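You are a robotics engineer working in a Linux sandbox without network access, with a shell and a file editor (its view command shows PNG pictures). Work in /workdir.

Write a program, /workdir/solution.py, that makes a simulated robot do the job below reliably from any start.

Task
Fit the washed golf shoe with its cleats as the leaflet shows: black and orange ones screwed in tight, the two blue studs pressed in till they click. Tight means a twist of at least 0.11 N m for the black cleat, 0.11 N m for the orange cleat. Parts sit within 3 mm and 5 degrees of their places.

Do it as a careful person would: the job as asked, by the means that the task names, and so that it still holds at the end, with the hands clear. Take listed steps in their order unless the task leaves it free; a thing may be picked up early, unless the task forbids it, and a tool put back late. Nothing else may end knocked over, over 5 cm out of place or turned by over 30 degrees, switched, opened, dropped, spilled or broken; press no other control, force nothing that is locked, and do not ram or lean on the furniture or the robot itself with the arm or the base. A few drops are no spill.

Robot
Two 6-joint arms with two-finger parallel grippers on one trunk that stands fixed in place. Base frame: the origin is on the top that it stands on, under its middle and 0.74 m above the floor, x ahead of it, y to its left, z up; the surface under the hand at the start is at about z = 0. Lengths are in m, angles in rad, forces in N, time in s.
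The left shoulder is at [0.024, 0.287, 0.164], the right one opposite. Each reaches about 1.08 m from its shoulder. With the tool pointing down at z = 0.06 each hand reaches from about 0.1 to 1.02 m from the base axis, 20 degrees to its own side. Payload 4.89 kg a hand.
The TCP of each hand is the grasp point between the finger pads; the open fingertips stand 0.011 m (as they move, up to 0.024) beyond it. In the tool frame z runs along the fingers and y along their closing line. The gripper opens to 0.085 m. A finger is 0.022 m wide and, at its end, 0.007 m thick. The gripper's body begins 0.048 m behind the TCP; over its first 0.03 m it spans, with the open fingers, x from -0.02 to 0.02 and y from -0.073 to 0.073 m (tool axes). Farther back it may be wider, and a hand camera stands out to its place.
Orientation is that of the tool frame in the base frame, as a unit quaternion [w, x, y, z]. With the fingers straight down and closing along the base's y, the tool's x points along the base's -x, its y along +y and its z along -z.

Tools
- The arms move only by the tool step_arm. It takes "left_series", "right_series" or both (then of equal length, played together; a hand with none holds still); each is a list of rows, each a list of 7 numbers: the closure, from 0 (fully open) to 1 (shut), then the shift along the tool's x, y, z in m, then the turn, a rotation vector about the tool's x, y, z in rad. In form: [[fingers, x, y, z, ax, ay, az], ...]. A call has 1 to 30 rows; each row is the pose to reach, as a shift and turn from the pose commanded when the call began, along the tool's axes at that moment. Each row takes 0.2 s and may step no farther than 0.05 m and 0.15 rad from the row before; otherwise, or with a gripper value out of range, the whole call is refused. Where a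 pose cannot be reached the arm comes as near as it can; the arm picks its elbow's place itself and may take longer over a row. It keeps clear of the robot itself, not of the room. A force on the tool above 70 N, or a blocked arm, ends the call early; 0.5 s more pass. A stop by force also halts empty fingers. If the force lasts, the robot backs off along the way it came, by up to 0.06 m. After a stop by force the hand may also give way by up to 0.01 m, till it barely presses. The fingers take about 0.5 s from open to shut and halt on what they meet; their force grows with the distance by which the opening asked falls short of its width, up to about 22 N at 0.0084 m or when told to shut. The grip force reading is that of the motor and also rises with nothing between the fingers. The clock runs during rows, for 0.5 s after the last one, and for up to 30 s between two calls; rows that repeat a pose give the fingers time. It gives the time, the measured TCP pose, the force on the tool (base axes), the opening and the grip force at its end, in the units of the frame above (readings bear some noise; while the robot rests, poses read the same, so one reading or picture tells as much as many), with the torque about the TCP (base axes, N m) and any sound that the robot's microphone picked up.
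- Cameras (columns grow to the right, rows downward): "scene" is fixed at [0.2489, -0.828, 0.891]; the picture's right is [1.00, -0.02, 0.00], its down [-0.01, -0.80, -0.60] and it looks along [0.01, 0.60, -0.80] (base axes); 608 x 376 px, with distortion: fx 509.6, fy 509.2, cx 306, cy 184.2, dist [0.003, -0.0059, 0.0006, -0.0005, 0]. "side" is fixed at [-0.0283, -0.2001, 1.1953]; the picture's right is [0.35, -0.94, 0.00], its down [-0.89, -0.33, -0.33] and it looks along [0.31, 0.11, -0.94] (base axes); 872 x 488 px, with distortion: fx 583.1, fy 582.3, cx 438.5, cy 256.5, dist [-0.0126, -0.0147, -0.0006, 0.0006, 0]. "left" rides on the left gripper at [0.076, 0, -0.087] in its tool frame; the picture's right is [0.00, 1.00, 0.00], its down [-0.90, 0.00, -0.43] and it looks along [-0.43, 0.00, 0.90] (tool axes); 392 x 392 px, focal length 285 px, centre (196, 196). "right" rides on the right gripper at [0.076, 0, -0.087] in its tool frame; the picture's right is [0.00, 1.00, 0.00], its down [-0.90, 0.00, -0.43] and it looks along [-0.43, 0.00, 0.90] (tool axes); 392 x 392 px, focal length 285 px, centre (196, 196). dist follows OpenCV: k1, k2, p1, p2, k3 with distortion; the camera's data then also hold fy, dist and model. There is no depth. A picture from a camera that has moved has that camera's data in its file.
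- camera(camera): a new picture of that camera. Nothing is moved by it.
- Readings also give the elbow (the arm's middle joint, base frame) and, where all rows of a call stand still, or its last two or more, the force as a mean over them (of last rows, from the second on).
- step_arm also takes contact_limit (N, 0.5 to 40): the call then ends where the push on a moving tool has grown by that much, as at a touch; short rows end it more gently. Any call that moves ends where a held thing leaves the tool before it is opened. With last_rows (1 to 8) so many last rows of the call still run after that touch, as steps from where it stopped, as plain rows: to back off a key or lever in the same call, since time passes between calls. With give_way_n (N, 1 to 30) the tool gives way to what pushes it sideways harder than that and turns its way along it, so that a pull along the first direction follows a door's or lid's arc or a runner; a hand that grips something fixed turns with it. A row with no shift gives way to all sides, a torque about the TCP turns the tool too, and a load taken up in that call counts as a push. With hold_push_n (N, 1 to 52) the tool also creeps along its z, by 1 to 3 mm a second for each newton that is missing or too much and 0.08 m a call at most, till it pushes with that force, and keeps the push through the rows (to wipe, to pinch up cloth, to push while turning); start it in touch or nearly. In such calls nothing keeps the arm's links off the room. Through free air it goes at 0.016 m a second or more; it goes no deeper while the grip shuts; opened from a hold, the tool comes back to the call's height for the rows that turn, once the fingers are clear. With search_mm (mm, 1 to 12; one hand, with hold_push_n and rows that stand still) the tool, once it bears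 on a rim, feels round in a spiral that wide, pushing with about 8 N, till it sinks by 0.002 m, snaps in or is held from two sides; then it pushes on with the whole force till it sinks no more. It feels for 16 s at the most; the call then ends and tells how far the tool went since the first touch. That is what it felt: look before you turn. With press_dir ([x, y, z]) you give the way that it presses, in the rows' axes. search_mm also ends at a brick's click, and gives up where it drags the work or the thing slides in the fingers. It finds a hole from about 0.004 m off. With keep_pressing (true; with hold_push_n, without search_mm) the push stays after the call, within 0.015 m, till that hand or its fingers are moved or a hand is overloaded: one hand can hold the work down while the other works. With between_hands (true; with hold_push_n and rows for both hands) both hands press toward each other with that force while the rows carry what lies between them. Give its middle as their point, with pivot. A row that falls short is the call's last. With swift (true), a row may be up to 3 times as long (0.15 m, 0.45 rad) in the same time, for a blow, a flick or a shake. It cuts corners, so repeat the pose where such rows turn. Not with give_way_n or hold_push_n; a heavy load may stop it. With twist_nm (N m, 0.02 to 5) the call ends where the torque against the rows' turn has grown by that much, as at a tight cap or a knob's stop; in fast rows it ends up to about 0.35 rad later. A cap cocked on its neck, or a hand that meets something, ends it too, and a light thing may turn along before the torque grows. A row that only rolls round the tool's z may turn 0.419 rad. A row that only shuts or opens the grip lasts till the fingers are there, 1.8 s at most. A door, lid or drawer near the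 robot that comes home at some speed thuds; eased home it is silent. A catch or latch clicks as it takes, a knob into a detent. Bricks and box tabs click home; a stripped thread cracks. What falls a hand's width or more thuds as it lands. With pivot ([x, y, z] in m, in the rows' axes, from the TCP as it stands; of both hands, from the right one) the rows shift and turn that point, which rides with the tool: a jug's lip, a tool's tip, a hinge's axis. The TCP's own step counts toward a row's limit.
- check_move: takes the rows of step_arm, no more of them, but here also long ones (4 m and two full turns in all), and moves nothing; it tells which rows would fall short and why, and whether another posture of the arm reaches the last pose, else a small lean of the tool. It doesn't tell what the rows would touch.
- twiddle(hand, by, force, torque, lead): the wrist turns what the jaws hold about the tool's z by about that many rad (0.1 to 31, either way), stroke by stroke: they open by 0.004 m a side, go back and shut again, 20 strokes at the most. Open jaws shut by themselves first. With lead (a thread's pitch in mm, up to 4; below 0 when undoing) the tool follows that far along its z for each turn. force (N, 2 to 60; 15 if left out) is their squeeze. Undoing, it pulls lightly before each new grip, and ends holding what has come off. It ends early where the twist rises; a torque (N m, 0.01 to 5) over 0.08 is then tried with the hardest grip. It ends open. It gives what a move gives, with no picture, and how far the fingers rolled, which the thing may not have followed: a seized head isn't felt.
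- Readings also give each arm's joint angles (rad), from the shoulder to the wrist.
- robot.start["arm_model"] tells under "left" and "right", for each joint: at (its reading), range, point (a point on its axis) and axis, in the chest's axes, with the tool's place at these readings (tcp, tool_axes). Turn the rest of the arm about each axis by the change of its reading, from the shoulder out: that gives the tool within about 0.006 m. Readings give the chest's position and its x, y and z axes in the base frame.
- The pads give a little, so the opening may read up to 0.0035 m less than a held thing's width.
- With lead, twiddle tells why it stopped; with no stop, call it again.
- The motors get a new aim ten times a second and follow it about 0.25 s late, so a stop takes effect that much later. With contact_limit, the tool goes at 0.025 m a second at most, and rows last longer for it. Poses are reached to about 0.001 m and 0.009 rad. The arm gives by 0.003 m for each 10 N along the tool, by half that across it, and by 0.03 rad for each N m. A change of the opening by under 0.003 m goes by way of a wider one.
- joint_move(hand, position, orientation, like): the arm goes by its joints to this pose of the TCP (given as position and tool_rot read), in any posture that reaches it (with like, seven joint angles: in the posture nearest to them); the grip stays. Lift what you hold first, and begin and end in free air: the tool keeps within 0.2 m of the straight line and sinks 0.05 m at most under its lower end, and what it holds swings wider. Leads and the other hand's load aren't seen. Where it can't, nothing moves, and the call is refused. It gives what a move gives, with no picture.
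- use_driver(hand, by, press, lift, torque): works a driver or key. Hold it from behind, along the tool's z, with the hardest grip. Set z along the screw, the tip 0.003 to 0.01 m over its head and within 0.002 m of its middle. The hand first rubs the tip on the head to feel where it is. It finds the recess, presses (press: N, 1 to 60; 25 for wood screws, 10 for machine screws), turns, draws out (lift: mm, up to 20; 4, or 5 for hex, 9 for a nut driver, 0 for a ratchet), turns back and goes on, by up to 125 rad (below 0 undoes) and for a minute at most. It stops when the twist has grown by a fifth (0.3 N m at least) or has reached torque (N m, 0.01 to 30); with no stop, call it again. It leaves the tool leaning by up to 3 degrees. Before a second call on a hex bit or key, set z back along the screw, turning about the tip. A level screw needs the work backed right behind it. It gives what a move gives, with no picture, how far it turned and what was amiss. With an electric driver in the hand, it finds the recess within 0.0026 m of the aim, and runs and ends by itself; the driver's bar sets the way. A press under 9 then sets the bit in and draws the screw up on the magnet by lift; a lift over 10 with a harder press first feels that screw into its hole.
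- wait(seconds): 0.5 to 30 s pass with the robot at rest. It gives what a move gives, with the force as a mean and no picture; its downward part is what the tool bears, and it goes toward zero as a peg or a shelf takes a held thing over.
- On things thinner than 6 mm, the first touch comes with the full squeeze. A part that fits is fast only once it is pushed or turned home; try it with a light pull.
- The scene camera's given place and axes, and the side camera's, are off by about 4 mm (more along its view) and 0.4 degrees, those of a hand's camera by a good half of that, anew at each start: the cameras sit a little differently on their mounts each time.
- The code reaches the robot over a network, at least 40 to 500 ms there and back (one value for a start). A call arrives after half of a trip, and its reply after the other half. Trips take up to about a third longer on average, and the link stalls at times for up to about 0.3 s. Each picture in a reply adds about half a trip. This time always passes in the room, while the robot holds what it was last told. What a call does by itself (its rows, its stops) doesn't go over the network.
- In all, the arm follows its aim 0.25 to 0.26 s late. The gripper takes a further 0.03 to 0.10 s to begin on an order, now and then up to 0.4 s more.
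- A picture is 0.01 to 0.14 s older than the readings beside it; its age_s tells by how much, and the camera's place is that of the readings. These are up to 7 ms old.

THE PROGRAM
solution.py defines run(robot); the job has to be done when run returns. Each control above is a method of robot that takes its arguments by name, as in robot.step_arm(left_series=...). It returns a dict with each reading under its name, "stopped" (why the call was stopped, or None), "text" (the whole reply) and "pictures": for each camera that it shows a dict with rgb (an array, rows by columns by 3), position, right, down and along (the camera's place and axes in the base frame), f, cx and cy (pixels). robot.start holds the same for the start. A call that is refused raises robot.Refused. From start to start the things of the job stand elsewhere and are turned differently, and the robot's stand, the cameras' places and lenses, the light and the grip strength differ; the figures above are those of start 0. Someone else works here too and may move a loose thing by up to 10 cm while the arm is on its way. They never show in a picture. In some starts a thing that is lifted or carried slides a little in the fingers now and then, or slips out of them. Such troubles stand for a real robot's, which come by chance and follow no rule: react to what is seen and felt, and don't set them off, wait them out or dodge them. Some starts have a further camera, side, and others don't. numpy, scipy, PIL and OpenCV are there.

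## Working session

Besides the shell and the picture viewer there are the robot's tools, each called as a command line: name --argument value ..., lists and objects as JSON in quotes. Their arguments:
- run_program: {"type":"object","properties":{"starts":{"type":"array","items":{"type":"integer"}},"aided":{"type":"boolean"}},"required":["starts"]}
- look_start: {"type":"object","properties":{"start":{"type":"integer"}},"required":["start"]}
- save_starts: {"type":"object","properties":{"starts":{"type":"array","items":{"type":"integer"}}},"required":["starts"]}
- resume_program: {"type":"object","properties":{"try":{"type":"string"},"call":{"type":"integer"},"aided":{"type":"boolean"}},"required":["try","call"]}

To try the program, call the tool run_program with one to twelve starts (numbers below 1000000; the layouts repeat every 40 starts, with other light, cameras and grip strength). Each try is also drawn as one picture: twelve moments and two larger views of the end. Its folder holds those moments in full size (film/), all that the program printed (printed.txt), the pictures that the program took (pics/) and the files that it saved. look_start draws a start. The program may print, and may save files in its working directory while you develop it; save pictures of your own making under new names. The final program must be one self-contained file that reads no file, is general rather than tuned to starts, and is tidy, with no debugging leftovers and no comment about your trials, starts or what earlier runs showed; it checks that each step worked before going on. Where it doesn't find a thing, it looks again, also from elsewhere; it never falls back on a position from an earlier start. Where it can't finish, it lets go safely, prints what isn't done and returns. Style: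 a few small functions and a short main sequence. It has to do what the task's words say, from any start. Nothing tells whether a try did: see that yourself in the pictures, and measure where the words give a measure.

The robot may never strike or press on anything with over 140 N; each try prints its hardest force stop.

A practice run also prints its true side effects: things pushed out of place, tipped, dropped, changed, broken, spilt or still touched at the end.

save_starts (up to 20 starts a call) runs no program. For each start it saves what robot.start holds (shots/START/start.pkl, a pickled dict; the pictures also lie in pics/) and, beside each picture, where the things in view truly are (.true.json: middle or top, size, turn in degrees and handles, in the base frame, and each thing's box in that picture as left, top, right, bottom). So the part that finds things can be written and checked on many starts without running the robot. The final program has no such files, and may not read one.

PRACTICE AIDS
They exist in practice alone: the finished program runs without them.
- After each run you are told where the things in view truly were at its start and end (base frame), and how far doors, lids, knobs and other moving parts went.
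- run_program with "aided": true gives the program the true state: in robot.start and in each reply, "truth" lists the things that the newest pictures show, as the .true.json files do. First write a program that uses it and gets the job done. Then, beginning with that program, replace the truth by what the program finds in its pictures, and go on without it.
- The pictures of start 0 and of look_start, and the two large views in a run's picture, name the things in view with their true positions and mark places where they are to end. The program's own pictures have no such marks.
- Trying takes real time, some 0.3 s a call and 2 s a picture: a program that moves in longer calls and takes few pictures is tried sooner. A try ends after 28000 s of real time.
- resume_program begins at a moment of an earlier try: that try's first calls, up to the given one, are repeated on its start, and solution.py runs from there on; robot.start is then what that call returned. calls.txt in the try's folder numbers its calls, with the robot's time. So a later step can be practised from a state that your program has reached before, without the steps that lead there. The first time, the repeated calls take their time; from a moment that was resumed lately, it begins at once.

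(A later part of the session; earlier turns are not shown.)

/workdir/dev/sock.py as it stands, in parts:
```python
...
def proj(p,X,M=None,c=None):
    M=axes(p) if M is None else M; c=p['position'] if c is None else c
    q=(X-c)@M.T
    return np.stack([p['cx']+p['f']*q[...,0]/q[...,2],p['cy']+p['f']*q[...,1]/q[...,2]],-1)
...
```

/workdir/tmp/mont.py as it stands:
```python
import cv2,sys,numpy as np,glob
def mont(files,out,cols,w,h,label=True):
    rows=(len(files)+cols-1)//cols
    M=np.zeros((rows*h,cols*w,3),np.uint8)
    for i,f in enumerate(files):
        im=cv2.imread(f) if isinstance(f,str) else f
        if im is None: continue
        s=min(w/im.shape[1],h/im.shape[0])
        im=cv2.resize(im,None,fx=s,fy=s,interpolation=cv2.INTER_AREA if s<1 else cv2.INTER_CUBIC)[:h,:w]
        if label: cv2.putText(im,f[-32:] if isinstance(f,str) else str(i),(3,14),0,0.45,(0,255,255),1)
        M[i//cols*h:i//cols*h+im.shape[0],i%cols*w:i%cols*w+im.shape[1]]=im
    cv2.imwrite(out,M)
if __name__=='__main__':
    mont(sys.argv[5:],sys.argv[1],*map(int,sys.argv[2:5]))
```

View /workdir/tmp/m.png

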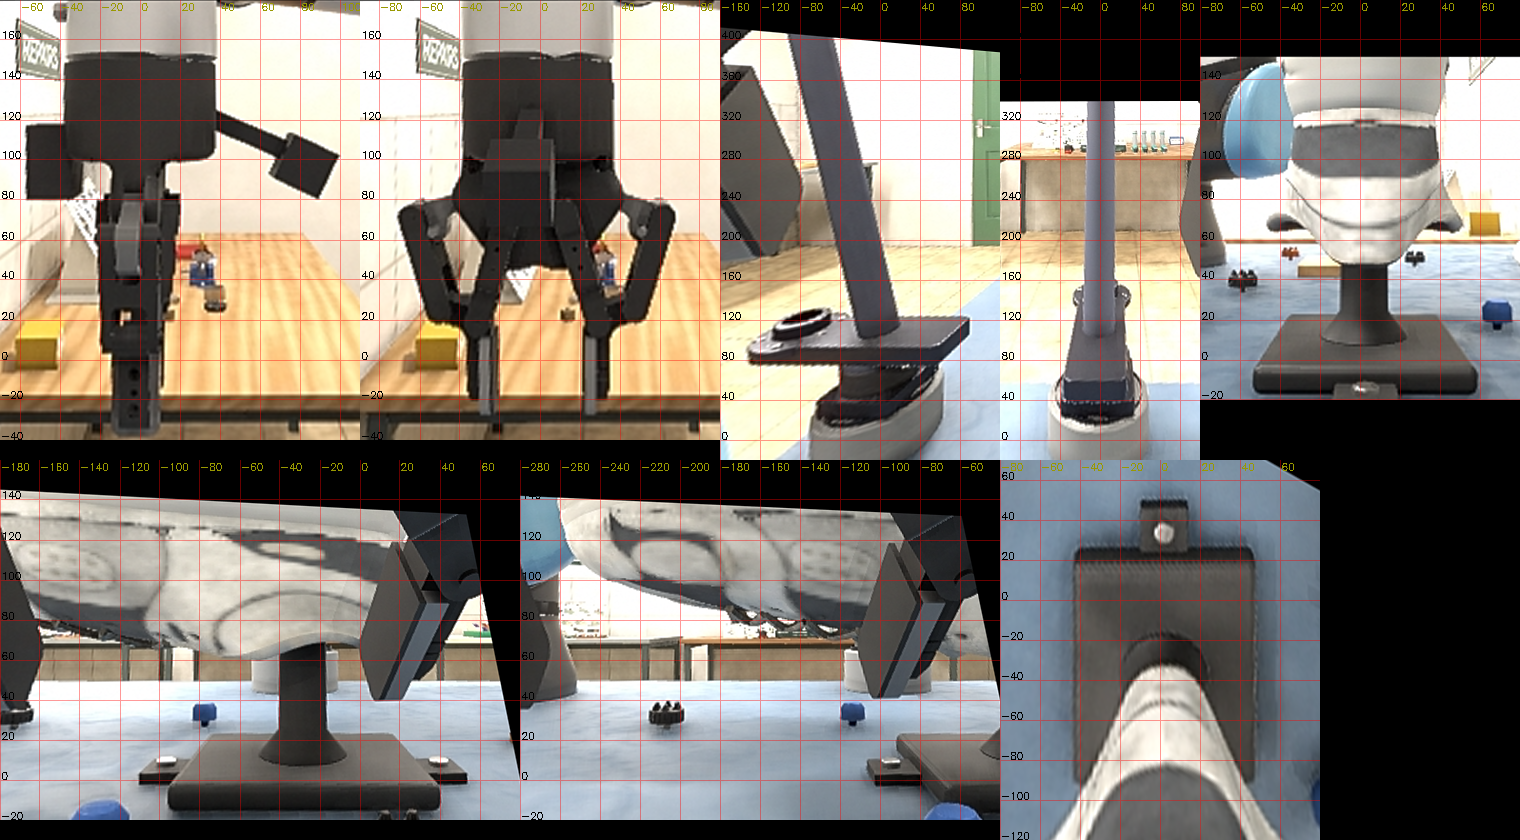

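```bash
cd /workdir; ls; ls dev tmp runs; cat dev/base.py; cat dev/sock.py; cat dev/sock2.py
```

```text
dev
pics
runs
shots
solution.py
start0
tmp
dev:
base.py
e1.py
e2.py
e3.py
e4.py
e5.py
e6.py
e7.py
e8.py
e9.py
rect.py
sock.py
sock2.py

runs:
003_start0
004_start0
005_start0
006_start0
007_start0
008_start9
009_start9
010_start9
011_start9
012_start9
013_start9
014_start12
014_start19
014_start2
014_start23
014_start3
014_start34
014_start38
014_start39
015_start0

tmp:
m.png
mont.py
truth40.pkl
import numpy as np, pickle
from scipy.spatial.transform import Rotation as Rot
np.set_printoptions(precision=4,suppress=True,linewidth=200)
DOWN=np.diag([-1.,1,-1])
def rz(a): return Rot.from_euler('z',a,degrees=True).as_matrix()
def ry(a): return Rot.from_euler('y',a,degrees=True).as_matrix()
def rx(a): return Rot.from_euler('x',a,degrees=True).as_matrix()
def quat(R):
    x,y,z,w=Rot.from_matrix(R).as_quat(); return [w,x,y,z]
class Bot:
    def __init__(s,robot):
        s.robot=robot; s.r=robot.start; s.grip={h:(closure(s.r[h+'_opening']) if s.r[h+'_grasp_force']<5 else 1) for h in('left','right')}; s.log=[]; s.cmd={h:s.pose(h) for h in('left','right')}
    def pose(s,h):
        q=s.r[h+'_tool_rot']
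        return np.array(s.r[h+'_position']),Rot.from_quat([q[1],q[2],q[3],q[0]]).as_matrix()
    def show(s,h,tag=''):
        r=s.r
        extra=[l for l in r['text'].split('\n') if not l.startswith(('clock','left_','right_','chest','left joints','right joints'))]
        print(tag,r['clock'],*r[h+'_position'],'F',*r[h+'_wrist_force'],'T',*r[h+'_wrist_torque'],'o',r[h+'_opening'],r[h+'_grasp_force'],*[e[:150] for e in extra])
    def call(s,name,h,tag=None,**kw):
        s.r=getattr(s.robot,name)(**kw); s.show(h,tag or name); return s.r
    def sync(s,h): s.cmd[h]=s.pose(h)
    def go(s,h,p=None,R=None,g=None,step=0.035,hold=0,tag='go',ease=True,**kw):
        p0,R0=s.pose(h)
        p=p0 if p is None else np.array(p,float)
        if R is None: R=R0
        if g is not None: s.grip[h]=g
        g=s.grip[h]
        d=R0.T@(p-p0); w=Rot.from_matrix(R0.T@R).as_rotvec()
        n=min(int(max(np.linalg.norm(d)/step,np.linalg.norm(w)/0.11))+1,30-hold)
        t=np.arange(1,n+1)/n
        if ease and n>1 and n<24:
            t=np.r_[t[:-1],1-np.array([0.5,0.25,0.1,0])/n]
        rows=[[g,*(d*u),*(w*u)] for u in t]
        rows+=[rows[-1]]*hold
        r=s.call('step_arm',h,tag,**{h+'_series':[[float(v) for v in r] for r in rows]},**kw)
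        s.cmd[h]=(p,R)
        if r['stopped'] or 'hold_push_n' in kw: s.sync(h)
        return r
    def fine(s,h,p,R,g=None,**kw):
        s.go(h,p,R,g,**kw)
        for i in range(3):
            e=np.array(p)-s.pose(h)[0]
            if np.linalg.norm(e)<0.0006: break
            s.go(h,s.pose(h)[0]+e*0.8,tag='fine')
    def jm(s,h,p,R,**kw):
        s.call('joint_move',h,hand=h,position=[float(v) for v in p],orientation=[float(v) for v in quat(R)],**kw); s.cmd[h]=(np.array(p,float),R)
    def tw(s,h,**kw):
        s.call('twiddle',h,hand=h,**kw); s.sync(h); s.grip[h]=closure(s.r[h+'_opening'])
    def pic(s,cam,tag=''):
        c=s.robot.camera(camera=cam)
        d=dict(c['pictures'][cam]); d['tag']=tag; d['cam']=cam
        d['read']={k:v for k,v in s.r.items() if k not in('pictures','text')}
        d['truth']=c.get('truth')
        s.log.append(d); pickle.dump(s.log,open('log.pkl','wb'))
        return d
def closure(w): return float(np.clip(1-w/0.085,0,1))

SOCK=np.array([[302.3,-193.5,150.5],[276.7,-151.5,157.1],[332.7,-151.5,157.1],[279.3,-101.5,157.8],[335.3,-101.5,157.8],[283.2,-11.5,157.8],[332.2,-11.5,157.8],[307.7,32.5,157.8]])/1000
import numpy as np, cv2, pickle, sys
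from scipy import ndimage as ndi, optimize as opt
from scipy.spatial.transform import Rotation as Rot
np.set_printoptions(precision=4,suppress=True,linewidth=200)
def axes(p):
    M=np.array([p['right'],p['down'],p['along']],float); u,_,v=np.linalg.svd(M); return u@v
def proj(p,X,M=None,c=None):
    M=axes(p) if M is None else M; c=p['position'] if c is None else c
    q=(X-c)@M.T
    return np.stack([p['cx']+p['f']*q[...,0]/q[...,2],p['cy']+p['f']*q[...,1]/q[...,2]],-1)
def back(p,uv,z,M=None,c=None):
    M=axes(p) if M is None else M; c=p['position'] if c is None else c
    d=np.stack([(uv[...,0]-p['cx'])/p['f'],(uv[...,1]-p['cy'])/p['f'],np.ones(uv.shape[:-1])],-1)@M
    return c+d*((z-c[2])/d[...,2])[...,None]
def samp(g,uv): return ndi.map_coordinates(g,[uv[...,1],uv[...,0]],order=1,cval=np.nan)
def rim(p,X,r0,r1,sign):
    g=p['rgb'].astype(float).mean(2)
    a=np.linspace(0,2*np.pi,48,endpoint=False); U=np.stack([np.cos(a),np.sin(a),0*a],1)
    rs=np.arange(r0,r1,0.0001)
    X=np.array(X,float)
    for it in range(3):
        pr=samp(g,proj(p,X+U[:,None]*rs[None,:,None]))
        if np.isnan(pr).any(): return None
        d=sign*ndi.gaussian_filter1d(pr,4,axis=1,order=1)
        r=rs[d.argmax(1)]
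        f=opt.least_squares(lambda x:U[:,:2]@x[:2]+x[2]-r,[0,0,np.median(r)],loss='cauchy',f_scale=2e-4)
        X[:2]+=f.x[:2]
    return X,f.x[2],np.median(np.abs(f.fun))
if __name__=='__main__':
    L=pickle.load(open('runs/004_start0/log.pkl','rb'))[:9]
    import json;p={k:np.array(v) for k,v in json.load(open('runs/003_start0/pics/016_right.json')).items()}
    uv=np.array([[134,331],[219,276],[236,401],[342,283],[348,406],[562,291],[548,400],[659,347]])/2.
    S=back(p,uv,0.158)
    obs=[]
    for i,p in enumerate(L):
        for k,s in enumerate(S):
            o=rim(p,s,0.009,0.017,-1)
            if o is None: continue
            h=rim(p,o[0],0.0015,0.006,1)
            if i in(0,1,4): print(i,k,o[0]*1000,round(o[1]*1000,2),round(o[2]*1000,2),(h[0]-o[0])[:2]*1000,round(h[1]*1000,2))
            if o[2]<2e-4 and abs(o[1]-0.013)<0.001: obs.append((i,k,proj(p,o[0])))
    def res(x):
        dR=Rot.from_rotvec(x[:3]).as_matrix(); X=x[6:].reshape(8,3); out=[]
        for i,k,u in obs:
            M=axes(L[i]); out.append(proj(L[i],X[k],dR@M,L[i]['position']+x[3:6]@M)-u)
        return np.r_[np.concatenate(out),x[:3]/0.004*0.15,x[3:6]/0.003*0.15]
    f=opt.least_squares(res,np.r_[np.zeros(6),S.ravel()],loss='soft_l1',f_scale=0.3,x_scale=1e-3)
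    print(len(obs),np.degrees(f.x[:3]),f.x[3:6]*1000,np.sqrt(np.mean(f.fun**2)));print(f.x[6:].reshape(8,3)*1000)
    print(np.sqrt(np.diag(np.linalg.inv(f.jac.T@f.jac)))[:9]*0.15*1000)
    for l in L[:5]:
        q=l['read']['right_tool_rot'];R=Rot.from_quat([*q[1:],q[0]]).as_matrix()
        print((l['position']-l['read']['right_position'])@R,(axes(l)@R).ravel())
import sys; sys.path.insert(0,'dev'); sys.path.insert(0,'tmp')
from sock import *
from mont import mont
L=pickle.load(open('runs/006_start0/log.pkl','rb'))
for l in L: l['cx']-=.5; l['cy']-=.5
S=np.array([[302.3,-193.5,148.8],[276.7,-151.6,155.5],[332.7,-151.6,155.3],[279.4,-101.5,156.2],[335.4,-101.5,156],[283.2,-11.5,156.3],[332.2,-11.5,156.2],[307.7,32.3,156.3]])/1000
x=np.r_[np.zeros(6),S.ravel(),np.zeros(16),0.013]
a=np.linspace(0,2*np.pi,48,endpoint=False); U0=np.stack([np.cos(a),np.sin(a),0*a],1)
def cam(p,x):
    M=axes(p); return Rot.from_rotvec(x[:3]).as_matrix()@M,p['position']+x[3:6]@M
for it,w in enumerate([0.004,0.002,0.001]):
    obs=[]
    for i,p in enumerate(L):
        g=p['rgb'].astype(float).mean(2); M,c=cam(p,x)
        for k in range(8):
            X=x[6+3*k:9+3*k]; U=U0@Rot.from_rotvec([*x[30+2*k:32+2*k],0]).as_matrix().T
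            rs=np.arange(-w-0.001,w+0.001,0.00005)+0.013
            pr=samp(g,proj(p,X+U[:,None]*rs[None,:,None],M,c))
            if np.isnan(pr).any() or np.median(pr[:,0])<120: continue
            d=-ndi.gaussian_filter1d(pr,5,axis=1,order=1)
            ok=(d.max(1)>1)&(pr[:,0]>0.8*np.median(pr[:,0]))
            if ok.sum()<36: continue
            obs.append((i,k,proj(p,X+U*rs[d.argmax(1)][:,None],M,c)[ok]))
    def res(x):
        out=[]; C=[cam(p,x) for p in L]; N=Rot.from_rotvec(np.c_[x[30:46].reshape(8,2),np.zeros(8)]).apply([0,0,1.])
        for i,k,uv in obs:
            p=L[i];M,c=C[i]; X=x[6+3*k:9+3*k]; n=N[k]
            d=np.stack([(uv[...,0]-p['cx'])/p['f'],(uv[...,1]-p['cy'])/p['f'],np.ones(uv.shape[:-1])],-1)@M
            P=c+d*(((X-c)@n)/(d@n))[:,None]
            out.append(np.linalg.norm(P-X,axis=1)-x[46])
        return np.concatenate(out)*1000
    f=opt.least_squares(res,x,loss='cauchy',f_scale=0.2,x_scale=1e-3,max_nfev=15); x=f.x
    print(len(obs),np.median(np.abs(f.fun)))
print(np.degrees(x[:3]),x[3:6]*1000,x[46]); print(np.c_[x[6:30].reshape(8,3)*1000,np.degrees(x[30:46].reshape(8,2))])
mont([L[i]['rgb'][...,::-1].copy() for i in(1,3,4,7,10,16)],'tmp/m.png',3,500,500)
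```

View /workdir/start0/pics/000_scene.png

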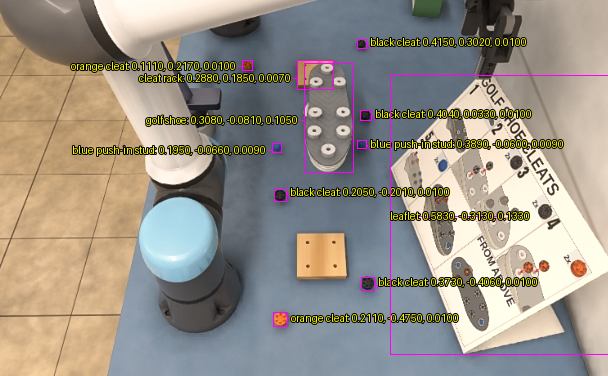

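View /workdir/start0/pics/000_side.png

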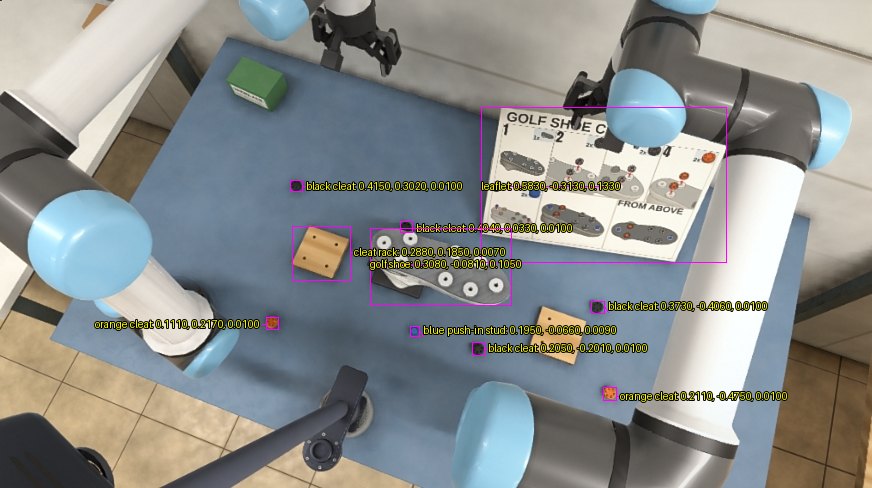

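```bash
cd /workdir; cat tmp/mont.py; cat dev/rect.py | head -30; python -c "
import pickle,json
T=pickle.load(open('tmp/truth40.pkl','rb'))
print(T[0][0]); print([t for t in T[0] if 'leaflet' in t['name']]); print([t for t in T[9] if 'cleat' in t['name']])
"; ls shots/0 shots/0/pics shots/1/pics
```

```text
import cv2,sys,numpy as np,glob
def mont(files,out,cols,w,h,label=True):
    rows=(len(files)+cols-1)//cols
    M=np.zeros((rows*h,cols*w,3),np.uint8)
    for i,f in enumerate(files):
        im=cv2.imread(f) if isinstance(f,str) else f
        if im is None: continue
        s=min(w/im.shape[1],h/im.shape[0])
        im=cv2.resize(im,None,fx=s,fy=s,interpolation=cv2.INTER_AREA if s<1 else cv2.INTER_CUBIC)[:h,:w]
        if label: cv2.putText(im,f[-32:] if isinstance(f,str) else str(i),(3,14),0,0.45,(0,255,255),1)
        M[i//cols*h:i//cols*h+im.shape[0],i%cols*w:i%cols*w+im.shape[1]]=im
    cv2.imwrite(out,M)
if __name__=='__main__':
    mont(sys.argv[5:],sys.argv[1],*map(int,sys.argv[2:5]))
import sys; sys.path.insert(0,'dev')
from sock import *
def rect(p,o,a,b,ar,br,s,step=0.02):
    A=np.arange(ar[0],ar[1],s); B=np.arange(br[1],br[0],-s)
    X=np.array(o)+A[None,:,None]*np.array(a)+B[:,None,None]*np.array(b)
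    uv=(proj(p,X)-.5).astype(np.float32)
    im=cv2.remap(p['rgb'][...,::-1].copy(),uv[...,0],uv[...,1],cv2.INTER_CUBIC)
    ov=im.copy()
    for v in np.arange(np.ceil(ar[0]/step),ar[1]/step)*step:
        c=int((v-ar[0])/s); cv2.line(ov,(c,0),(c,9999),(0,0,255),1); cv2.putText(im,'%d'%round(v*1000),(c+1,10),0,0.33,(0,255,255),1);cv2.putText(ov,'%d'%round(v*1000),(c+1,10),0,0.33,(0,0,0),1)
    for v in np.arange(np.ceil(br[0]/step),br[1]/step)*step:
        c=int((br[1]-v)/s); cv2.line(ov,(0,c),(9999,c),(0,0,255),1); cv2.putText(ov,'%d'%round(v*1000),(1,c-1),0,0.33,(0,0,0),1);cv2.putText(im,'%d'%round(v*1000),(1,c-1),0,0.33,(0,0,0),1)
    return cv2.addWeighted(im,0.6,ov,0.4,0)
def pack(rows,out):
    W=max(sum(i.shape[1] for i in r) for r in rows); R=[]
    for r in rows:
        H=max(i.shape[0] for i in r); x=np.hstack([np.pad(i,((0,H-i.shape[0]),(0,0),(0,0))) for i in r]); R.append(np.pad(x,((0,0),(0,W-x.shape[1]),(0,0))))
    cv2.imwrite(out,np.vstack(R))
if __name__=='__main__':
    L=pickle.load(open('runs/015_start0/log.pkl','rb'))
    X,Y,Z=np.eye(3)
    pack([[rect(L[9],[0.35,-0.2,0.35],-X,Z,(-0.07,0.11),(-0.04,0.18),0.0005),rect(L[10],[0.35,-0.2,0.35],-X,Z,(-0.09,0.09),(-0.04,0.18),0.0005),rect(L[5],[0,0,0],X,Z,(-0.16,0.12),(-0.02,0.44),0.001,0.04),rect(L[4],[0,0,0],Y,Z,(-0.1,0.1),(-0.02,0.44),0.001,0.04),rect(L[0],[0.308,0.0,0],X,Z,(-0.08,0.08),(-0.02,0.18),0.0005)],
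          [rect(L[2],[0.306,0.0325,0],Y,Z,(-0.18,0.08),(-0.02,0.16),0.0005),rect(L[3],[0.304,0.0325,0],Y,Z,(-0.28,-0.04),(-0.02,0.16),0.0005),rect(L[5],[0.3077,0.0325,0.005],X,Y,(-0.08,0.08),(-0.12,0.07),0.0005)]],'tmp/m.png')
{'name': 'black cleat', 'centre': [0.404, 0.033, 0.01], 'size': [0.024, 0.024, 0.019], 'yaw': -85.0, 'tilt': 0, 'foot_top_z': [0.0, 0.019], 'box': [94, 0, 115, 20]}
[{'name': 'leaflet', 'centre': [0.583, -0.313, 0.133], 'size': [0.42, 0.193, 0.265], 'yaw': -79.0, 'tilt': 0, 'foot_top_z': [0.0, 0.265], 'box': [0, 58, 53, 186]}]
[{'name': 'black cleat', 'centre': [0.405, 0.04, 0.01], 'size': [0.024, 0.024, 0.019], 'yaw': -60.0, 'tilt': 0, 'foot_top_z': [0.0, 0.019], 'box': [100, 82, 116, 98]}, {'name': 'black cleat', 'centre': [0.251, 0.064, 0.009], 'size': [0.024, 0.024, 0.019], 'yaw': -82.0, 'tilt': 30, 'foot_top_z': [-0.006, 0.025]}, {'name': 'black cleat', 'centre': [0.401, -0.11, 0.01], 'size': [0.024, 0.024, 0.019], 'yaw': 46.0, 'tilt': 0, 'foot_top_z': [0.0, 0.019], 'box': [11, 80, 28, 96]}, {'name': 'black cleat', 'centre': [0.15, -0.181, 0.01], 'size': [0.024, 0.024, 0.019], 'yaw': -84.0, 'tilt': 0, 'foot_top_z': [0.0, 0.019]}, {'name': 'orange cleat', 'centre': [0.384, 0.176, 0.01], 'size': [0.024, 0.024, 0.019], 'yaw': 130.0, 'tilt': 0, 'foot_top_z': [0.0, 0.019], 'box': [181, 68, 196, 84]}, {'name': 'orange cleat', 'centre': [0.377, -0.431, 0.01], 'size': [0.024, 0.024, 0.019], 'yaw': -53.0, 'tilt': 0, 'foot_top_z': [0.0, 0.019]}]
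shots/0:
pics
start.pkl

shots/0/pics:
000_left.json
000_left.png
000_left.true.json
000_right.json
000_right.png
000_right.true.json
000_scene.json
000_scene.png
000_scene.true.json
000_side.json
000_side.png
000_side.true.json

shots/1/pics:
000_left.json
000_left.png
000_left.true.json
000_right.json
000_right.png
000_right.true.json
000_scene.json
000_scene.png
000_scene.true.json
000_side.json
000_side.png
000_side.true.json
```

```bash
cd /workdir; cat > tmp/leaf.py <<'E'
import sys; sys.path.insert(0,'dev'); sys.path.insert(0,'tmp')
from sock import *
from mont import mont
T=pickle.load(open('tmp/truth40.pkl','rb'))
ims=[]
for s in range(40):
    st=pickle.load(open(f'shots/{s}/start.pkl','rb'))
    lf=[t for t in T[s] if t['name']=='leaflet'][0]
    a=np.radians(lf['yaw']); u=np.array([np.cos(a),np.sin(a),0]); v=np.array([-np.sin(a),np.cos(a),0])
    c=np.array(lf['centre']);c[2]=0
    o=c-v*0.0965; top=c+v*0.0965+[0,0,0.265]
    A=np.linspace(-0.22,0.22,400);B=np.linspace(1.03,-0.03,300)
    X=o+A[None,:,None]*u+B[:,None,None]*(top-o)
    cam='side' if 'side' in st['pictures'] else 'scene'
    p=st['pictures'][cam]
    uv=proj(p,X).astype(np.float32)
    ims.append(cv2.remap(p['rgb'][...,::-1].copy(),uv[...,0],uv[...,1],cv2.INTER_CUBIC))
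    print(s,cam,np.round(st['pictures']['scene']['position'],2),np.round(st['pictures']['scene']['along'],2),st['pictures']['scene']['rgb'].shape[:2],st['pictures']['left']['rgb'].shape[:2],st['pictures']['left']['f'],st['left_position'],st['right_position'])
mont(ims[:20],'tmp/m.png',5,400,300);mont(ims[20:],'tmp/m2.png',5,400,300)
E
python tmp/leaf.py
```

```text
0 side [ 0.25 -0.83  0.89] [ 0.01  0.6  -0.8 ] (376, 608) (392, 392) 284.6 [0.5406, 0.1501, 0.3551] [0.4885, -0.2765, 0.45]
1 side [-0.22  0.15  0.96] [ 0.45 -0.24 -0.86] (376, 608) (392, 392) 284.6 [0.5606, -0.025, 0.3711] [0.2655, -0.2839, 0.4266]Traceback (most recent call last):
  File "/workdir/tmp/leaf.py", line 8, in <module>
    lf=[t for t in T[s] if t['name']=='leaflet'][0]
       ~~~~~~~~~~~~~~~~~~~~~~~~~~~~~~~~~~~~~~~~~^^^
IndexError: list index out of range
```

View /workdir/tmp/m.png

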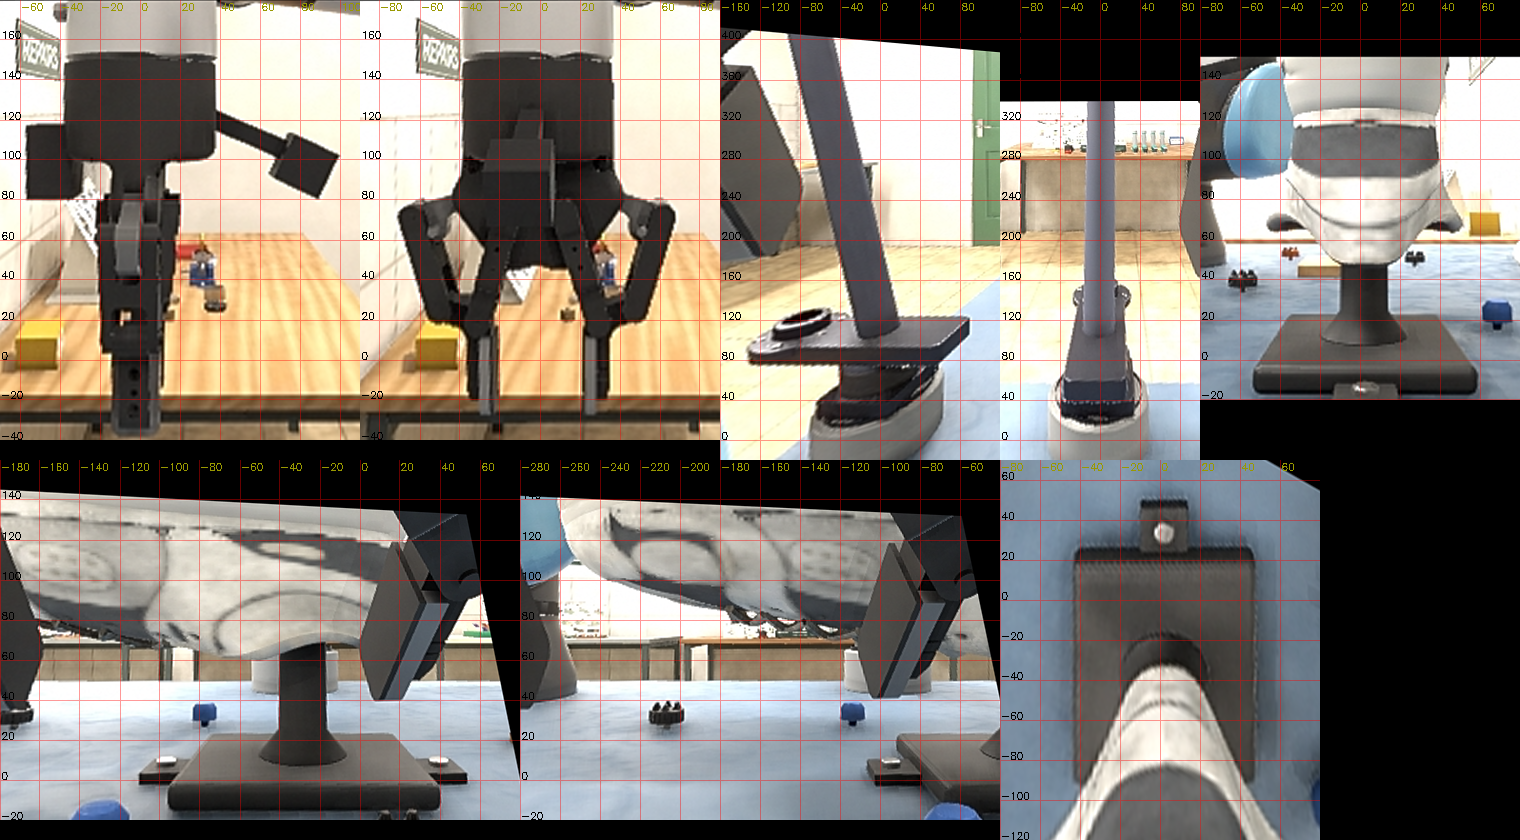

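View /workdir/tmp/m2.png

```text
The path /workdir/tmp/m2.png does not exist. Please provide a valid path.
```

```bash
cd /workdir; python - <<'E'
s=open('tmp/leaf.py').read()
s=s.replace("    lf=[t for t in T[s] if t['name']=='leaflet'][0]\n","    lf=[t for t in T[s] if t['name']=='leaflet']\n    if not lf: print(s,'no leaflet',[t['name'][:6] for t in T[s]]); ims.append(st['pictures']['scene']['rgb'][...,::-1].copy()); continue\n    lf=lf[0]\n")
open('tmp/leaf.py','w').write(s)
E
python tmp/leaf.py
```

```text
0 side [ 0.25 -0.83  0.89] [ 0.01  0.6  -0.8 ] (376, 608) (392, 392) 284.6 [0.5406, 0.1501, 0.3551] [0.4885, -0.2765, 0.45]
1 side [-0.22  0.15  0.96] [ 0.45 -0.24 -0.86] (376, 608) (392, 392) 284.6 [0.5606, -0.025, 0.3711] [0.2655, -0.2839, 0.4266]
2 no leaflet ['black ', 'black ', 'black ', 'black ', 'orange', 'orange', 'blue p', 'blue p', 'golf s', 'shoela']
3 side [ 0.25 -0.81  0.92] [ 0.11  0.58 -0.81] (376, 608) (392, 392) 284.6 [0.5787, 0.292, 0.3695] [0.4623, -0.1081, 0.3953]
4 no leaflet ['black ', 'black ', 'black ', 'black ', 'orange', 'orange', 'blue p', 'blue p', 'golf s', 'stud r']
5 side [ 0.49 -0.03  1.18] [-0.33 -0.04 -0.94] (376, 608) (392, 392) 284.6 [0.4411, 0.1758, 0.4364] [0.5643, -0.3071, 0.407]
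6 side [-0.11 -0.03  0.84] [ 0.3  -0.21 -0.93] (376, 608) (392, 392) 284.6 [0.4673, 0.0835, 0.3846] [0.5149, -0.3232, 0.3977]
7 side [-0.1   0.01  0.84] [ 0.41  0.05 -0.91] (376, 608) (392, 392) 284.6 [0.5037, 0.4353, 0.3583] [0.4742, -0.0191, 0.3879]
8 no leaflet ['black ', 'black ', 'black ', 'black ', 'orange', 'orange', 'blue p', 'blue p', 'golf s', 'shoela']
9 side [-0.17 -0.05  1.43] [ 0.39 -0.04 -0.92] (376, 608) (392, 392) 284.6 [0.435, 0.1902, 0.4358] [0.5042, -0.246, 0.4087]
10 no leaflet ['black ', 'black ', 'black ', 'black ', 'orange', 'orange', 'blue p', 'blue p', 'golf s', 'cleat ']
11 no leaflet ['black ', 'black ', 'black ', 'black ', 'orange', 'orange', 'blue p', 'blue p', 'golf s', 'shoela']
12 side [-0.13 -0.12  1.13] [ 0.37  0.04 -0.93] (376, 608) (392, 392) 284.6 [0.503, 0.2485, 0.3779] [0.5856, -0.2501, 0.3563]
13 side [0.26 0.01 1.24] [-0.11 -0.04 -0.99] (376, 608) (392, 392) 284.6 [0.4991, 0.4417, 0.3572] [0.4727, -0.0421, 0.4083]
14 side [-0.09 -0.01  0.84] [ 0.47 -0.06 -0.88] (376, 608) (392, 392) 284.6 [0.487, 0.3453, 0.4153] [0.467, -0.0868, 0.3715]
15 no leaflet ['black ', 'black ', 'black ', 'black ', 'orange', 'orange', 'blue p', 'golf s']
16 side [-0.1  -0.02  0.84] [ 0.39 -0.17 -0.91] (376, 608) (392, 392) 284.6 [0.4681, 0.079, 0.3639] [0.4495, -0.3357, 0.4458]
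17 side [0.24 0.15 1.19] [ 0.02  0.01 -1.  ] (376, 608) (392, 392) 284.6 [0.4871, 0.4691, 0.45] [0.4717, -0.0511, 0.4488]
18 no leaflet ['black ', 'black ', 'black ', 'black ', 'orange', 'orange', 'blue p', 'blue p', 'golf s']
19 side [-0.07 -0.93  0.73] [ 0.29  0.76 -0.58] (376, 608) (392, 392) 284.6 [0.4871, 0.371, 0.4246] [0.4684, -0.0773, 0.3947]
20 no leaflet ['black ', 'black ', 'black ', 'black ', 'orange', 'orange', 'blue p', 'blue p', 'golf s', 'shoela']
21 side [ 0.36 -0.77  0.85] [-0.12  0.6  -0.79] (376, 608) (392, 392) 284.6 [0.557, 0.325, 0.3997] [0.4631, -0.1061, 0.362]
22 side [ 0.34 -0.66  0.96] [-0.17  0.53 -0.83] (376, 608) (392, 392) 284.6 [0.5225, 0.3624, 0.3615] [0.3817, -0.0716, 0.4474]
23 side [-0.13 -0.06  1.14] [ 0.49  0.11 -0.86] (376, 608) (392, 392) 284.6 [0.532, 0.4914, 0.41] [0.4651, -0.0962, 0.3591]
24 side [-0.1   0.    0.84] [ 0.35  0.03 -0.94] (376, 608) (392, 392) 284.6 [0.5297, 0.2883, 0.3962] [0.4483, -0.1567, 0.4234]
25 side [-0.03 -0.11  1.2 ] [ 0.24  0.04 -0.97] (376, 608) (392, 392) 284.6 [0.4485, 0.156, 0.4042] [0.4389, -0.1813, 0.4364]
26 side [-0.04 -0.04  1.17] [ 0.36 -0.02 -0.93] (376, 608) (392, 392) 284.6 [0.5076, 0.2387, 0.3935] [0.5145, -0.2237, 0.3698]
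27 side [-0.11  0.    1.17] [ 0.41 -0.01 -0.91] (376, 608) (392, 392) 284.6 [0.4676, 0.31, 0.464] [0.4476, -0.1589, 0.4204]
28 side [-0.08  0.03  1.15] [ 0.28 -0.05 -0.96] (376, 608) (392, 392) 284.6 [0.5044, 0.2453, 0.3664] [0.4492, -0.1526, 0.4463]
29 no leaflet ['black ', 'black ', 'black ', 'black ', 'orange', 'orange', 'blue p', 'blue p', 'golf s', 'cleat ']
30 side [0.05 0.11 1.21] [ 0.2  -0.15 -0.97] (376, 608) (392, 392) 284.6 [0.4538, 0.1398, 0.4111] [0.4492, -0.1545, 0.4087]
31 side [ 0.35 -0.1   1.15] [-0.13 -0.03 -0.99] (376, 608) (392, 392) 284.6 [0.542, 0.1453, 0.3577] [0.5273, -0.2858, 0.4239]
32 no leaflet ['black ', 'black ', 'black ', 'black ', 'orange', 'orange', 'blue p', 'blue p', 'golf s', 'shoela', 'cleat ']
33 side [0.05 0.04 1.2 ] [ 0.22  0.02 -0.97] (376, 608) (392, 392) 284.6 [0.4629, 0.3174, 0.4012] [0.4565, -0.1307, 0.3935]
34 side [-0.43  0.39  1.23] [ 0.51 -0.37 -0.78] (376, 608) (392, 392) 284.6 [0.4654, 0.0935, 0.3718] [0.4281, -0.3628, 0.4335]
35 side [-0.1   0.01  0.84] [ 0.4   0.09 -0.91] (376, 608) (392, 392) 284.6 [0.4393, 0.3492, 0.4336] [0.5597, -0.04, 0.3808]
36 side [ 0.46 -0.25  1.11] [-0.34  0.1  -0.93] (376, 608) (392, 392) 284.6 [0.4736, -0.0305, 0.4489] [0.4098, -0.4436, 0.3861]
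37 side [-0.11  0.03  0.84] [ 0.3   0.17 -0.94] (376, 608) (392, 392) 284.6 [0.4756, 0.2974, 0.3592] [0.4722, -0.0494, 0.3983]
38 no leaflet ['black ', 'black ', 'black ', 'black ', 'orange', 'orange', 'blue p', 'blue p', 'golf s', 'shoela']
39 side [ 0.27 -1.01  0.95] [-0.03  0.74 -0.67] (376, 608) (392, 392) 284.6 [0.4019, 0.5381, 0.3748] [0.3883, -0.0026, 0.3694]
```

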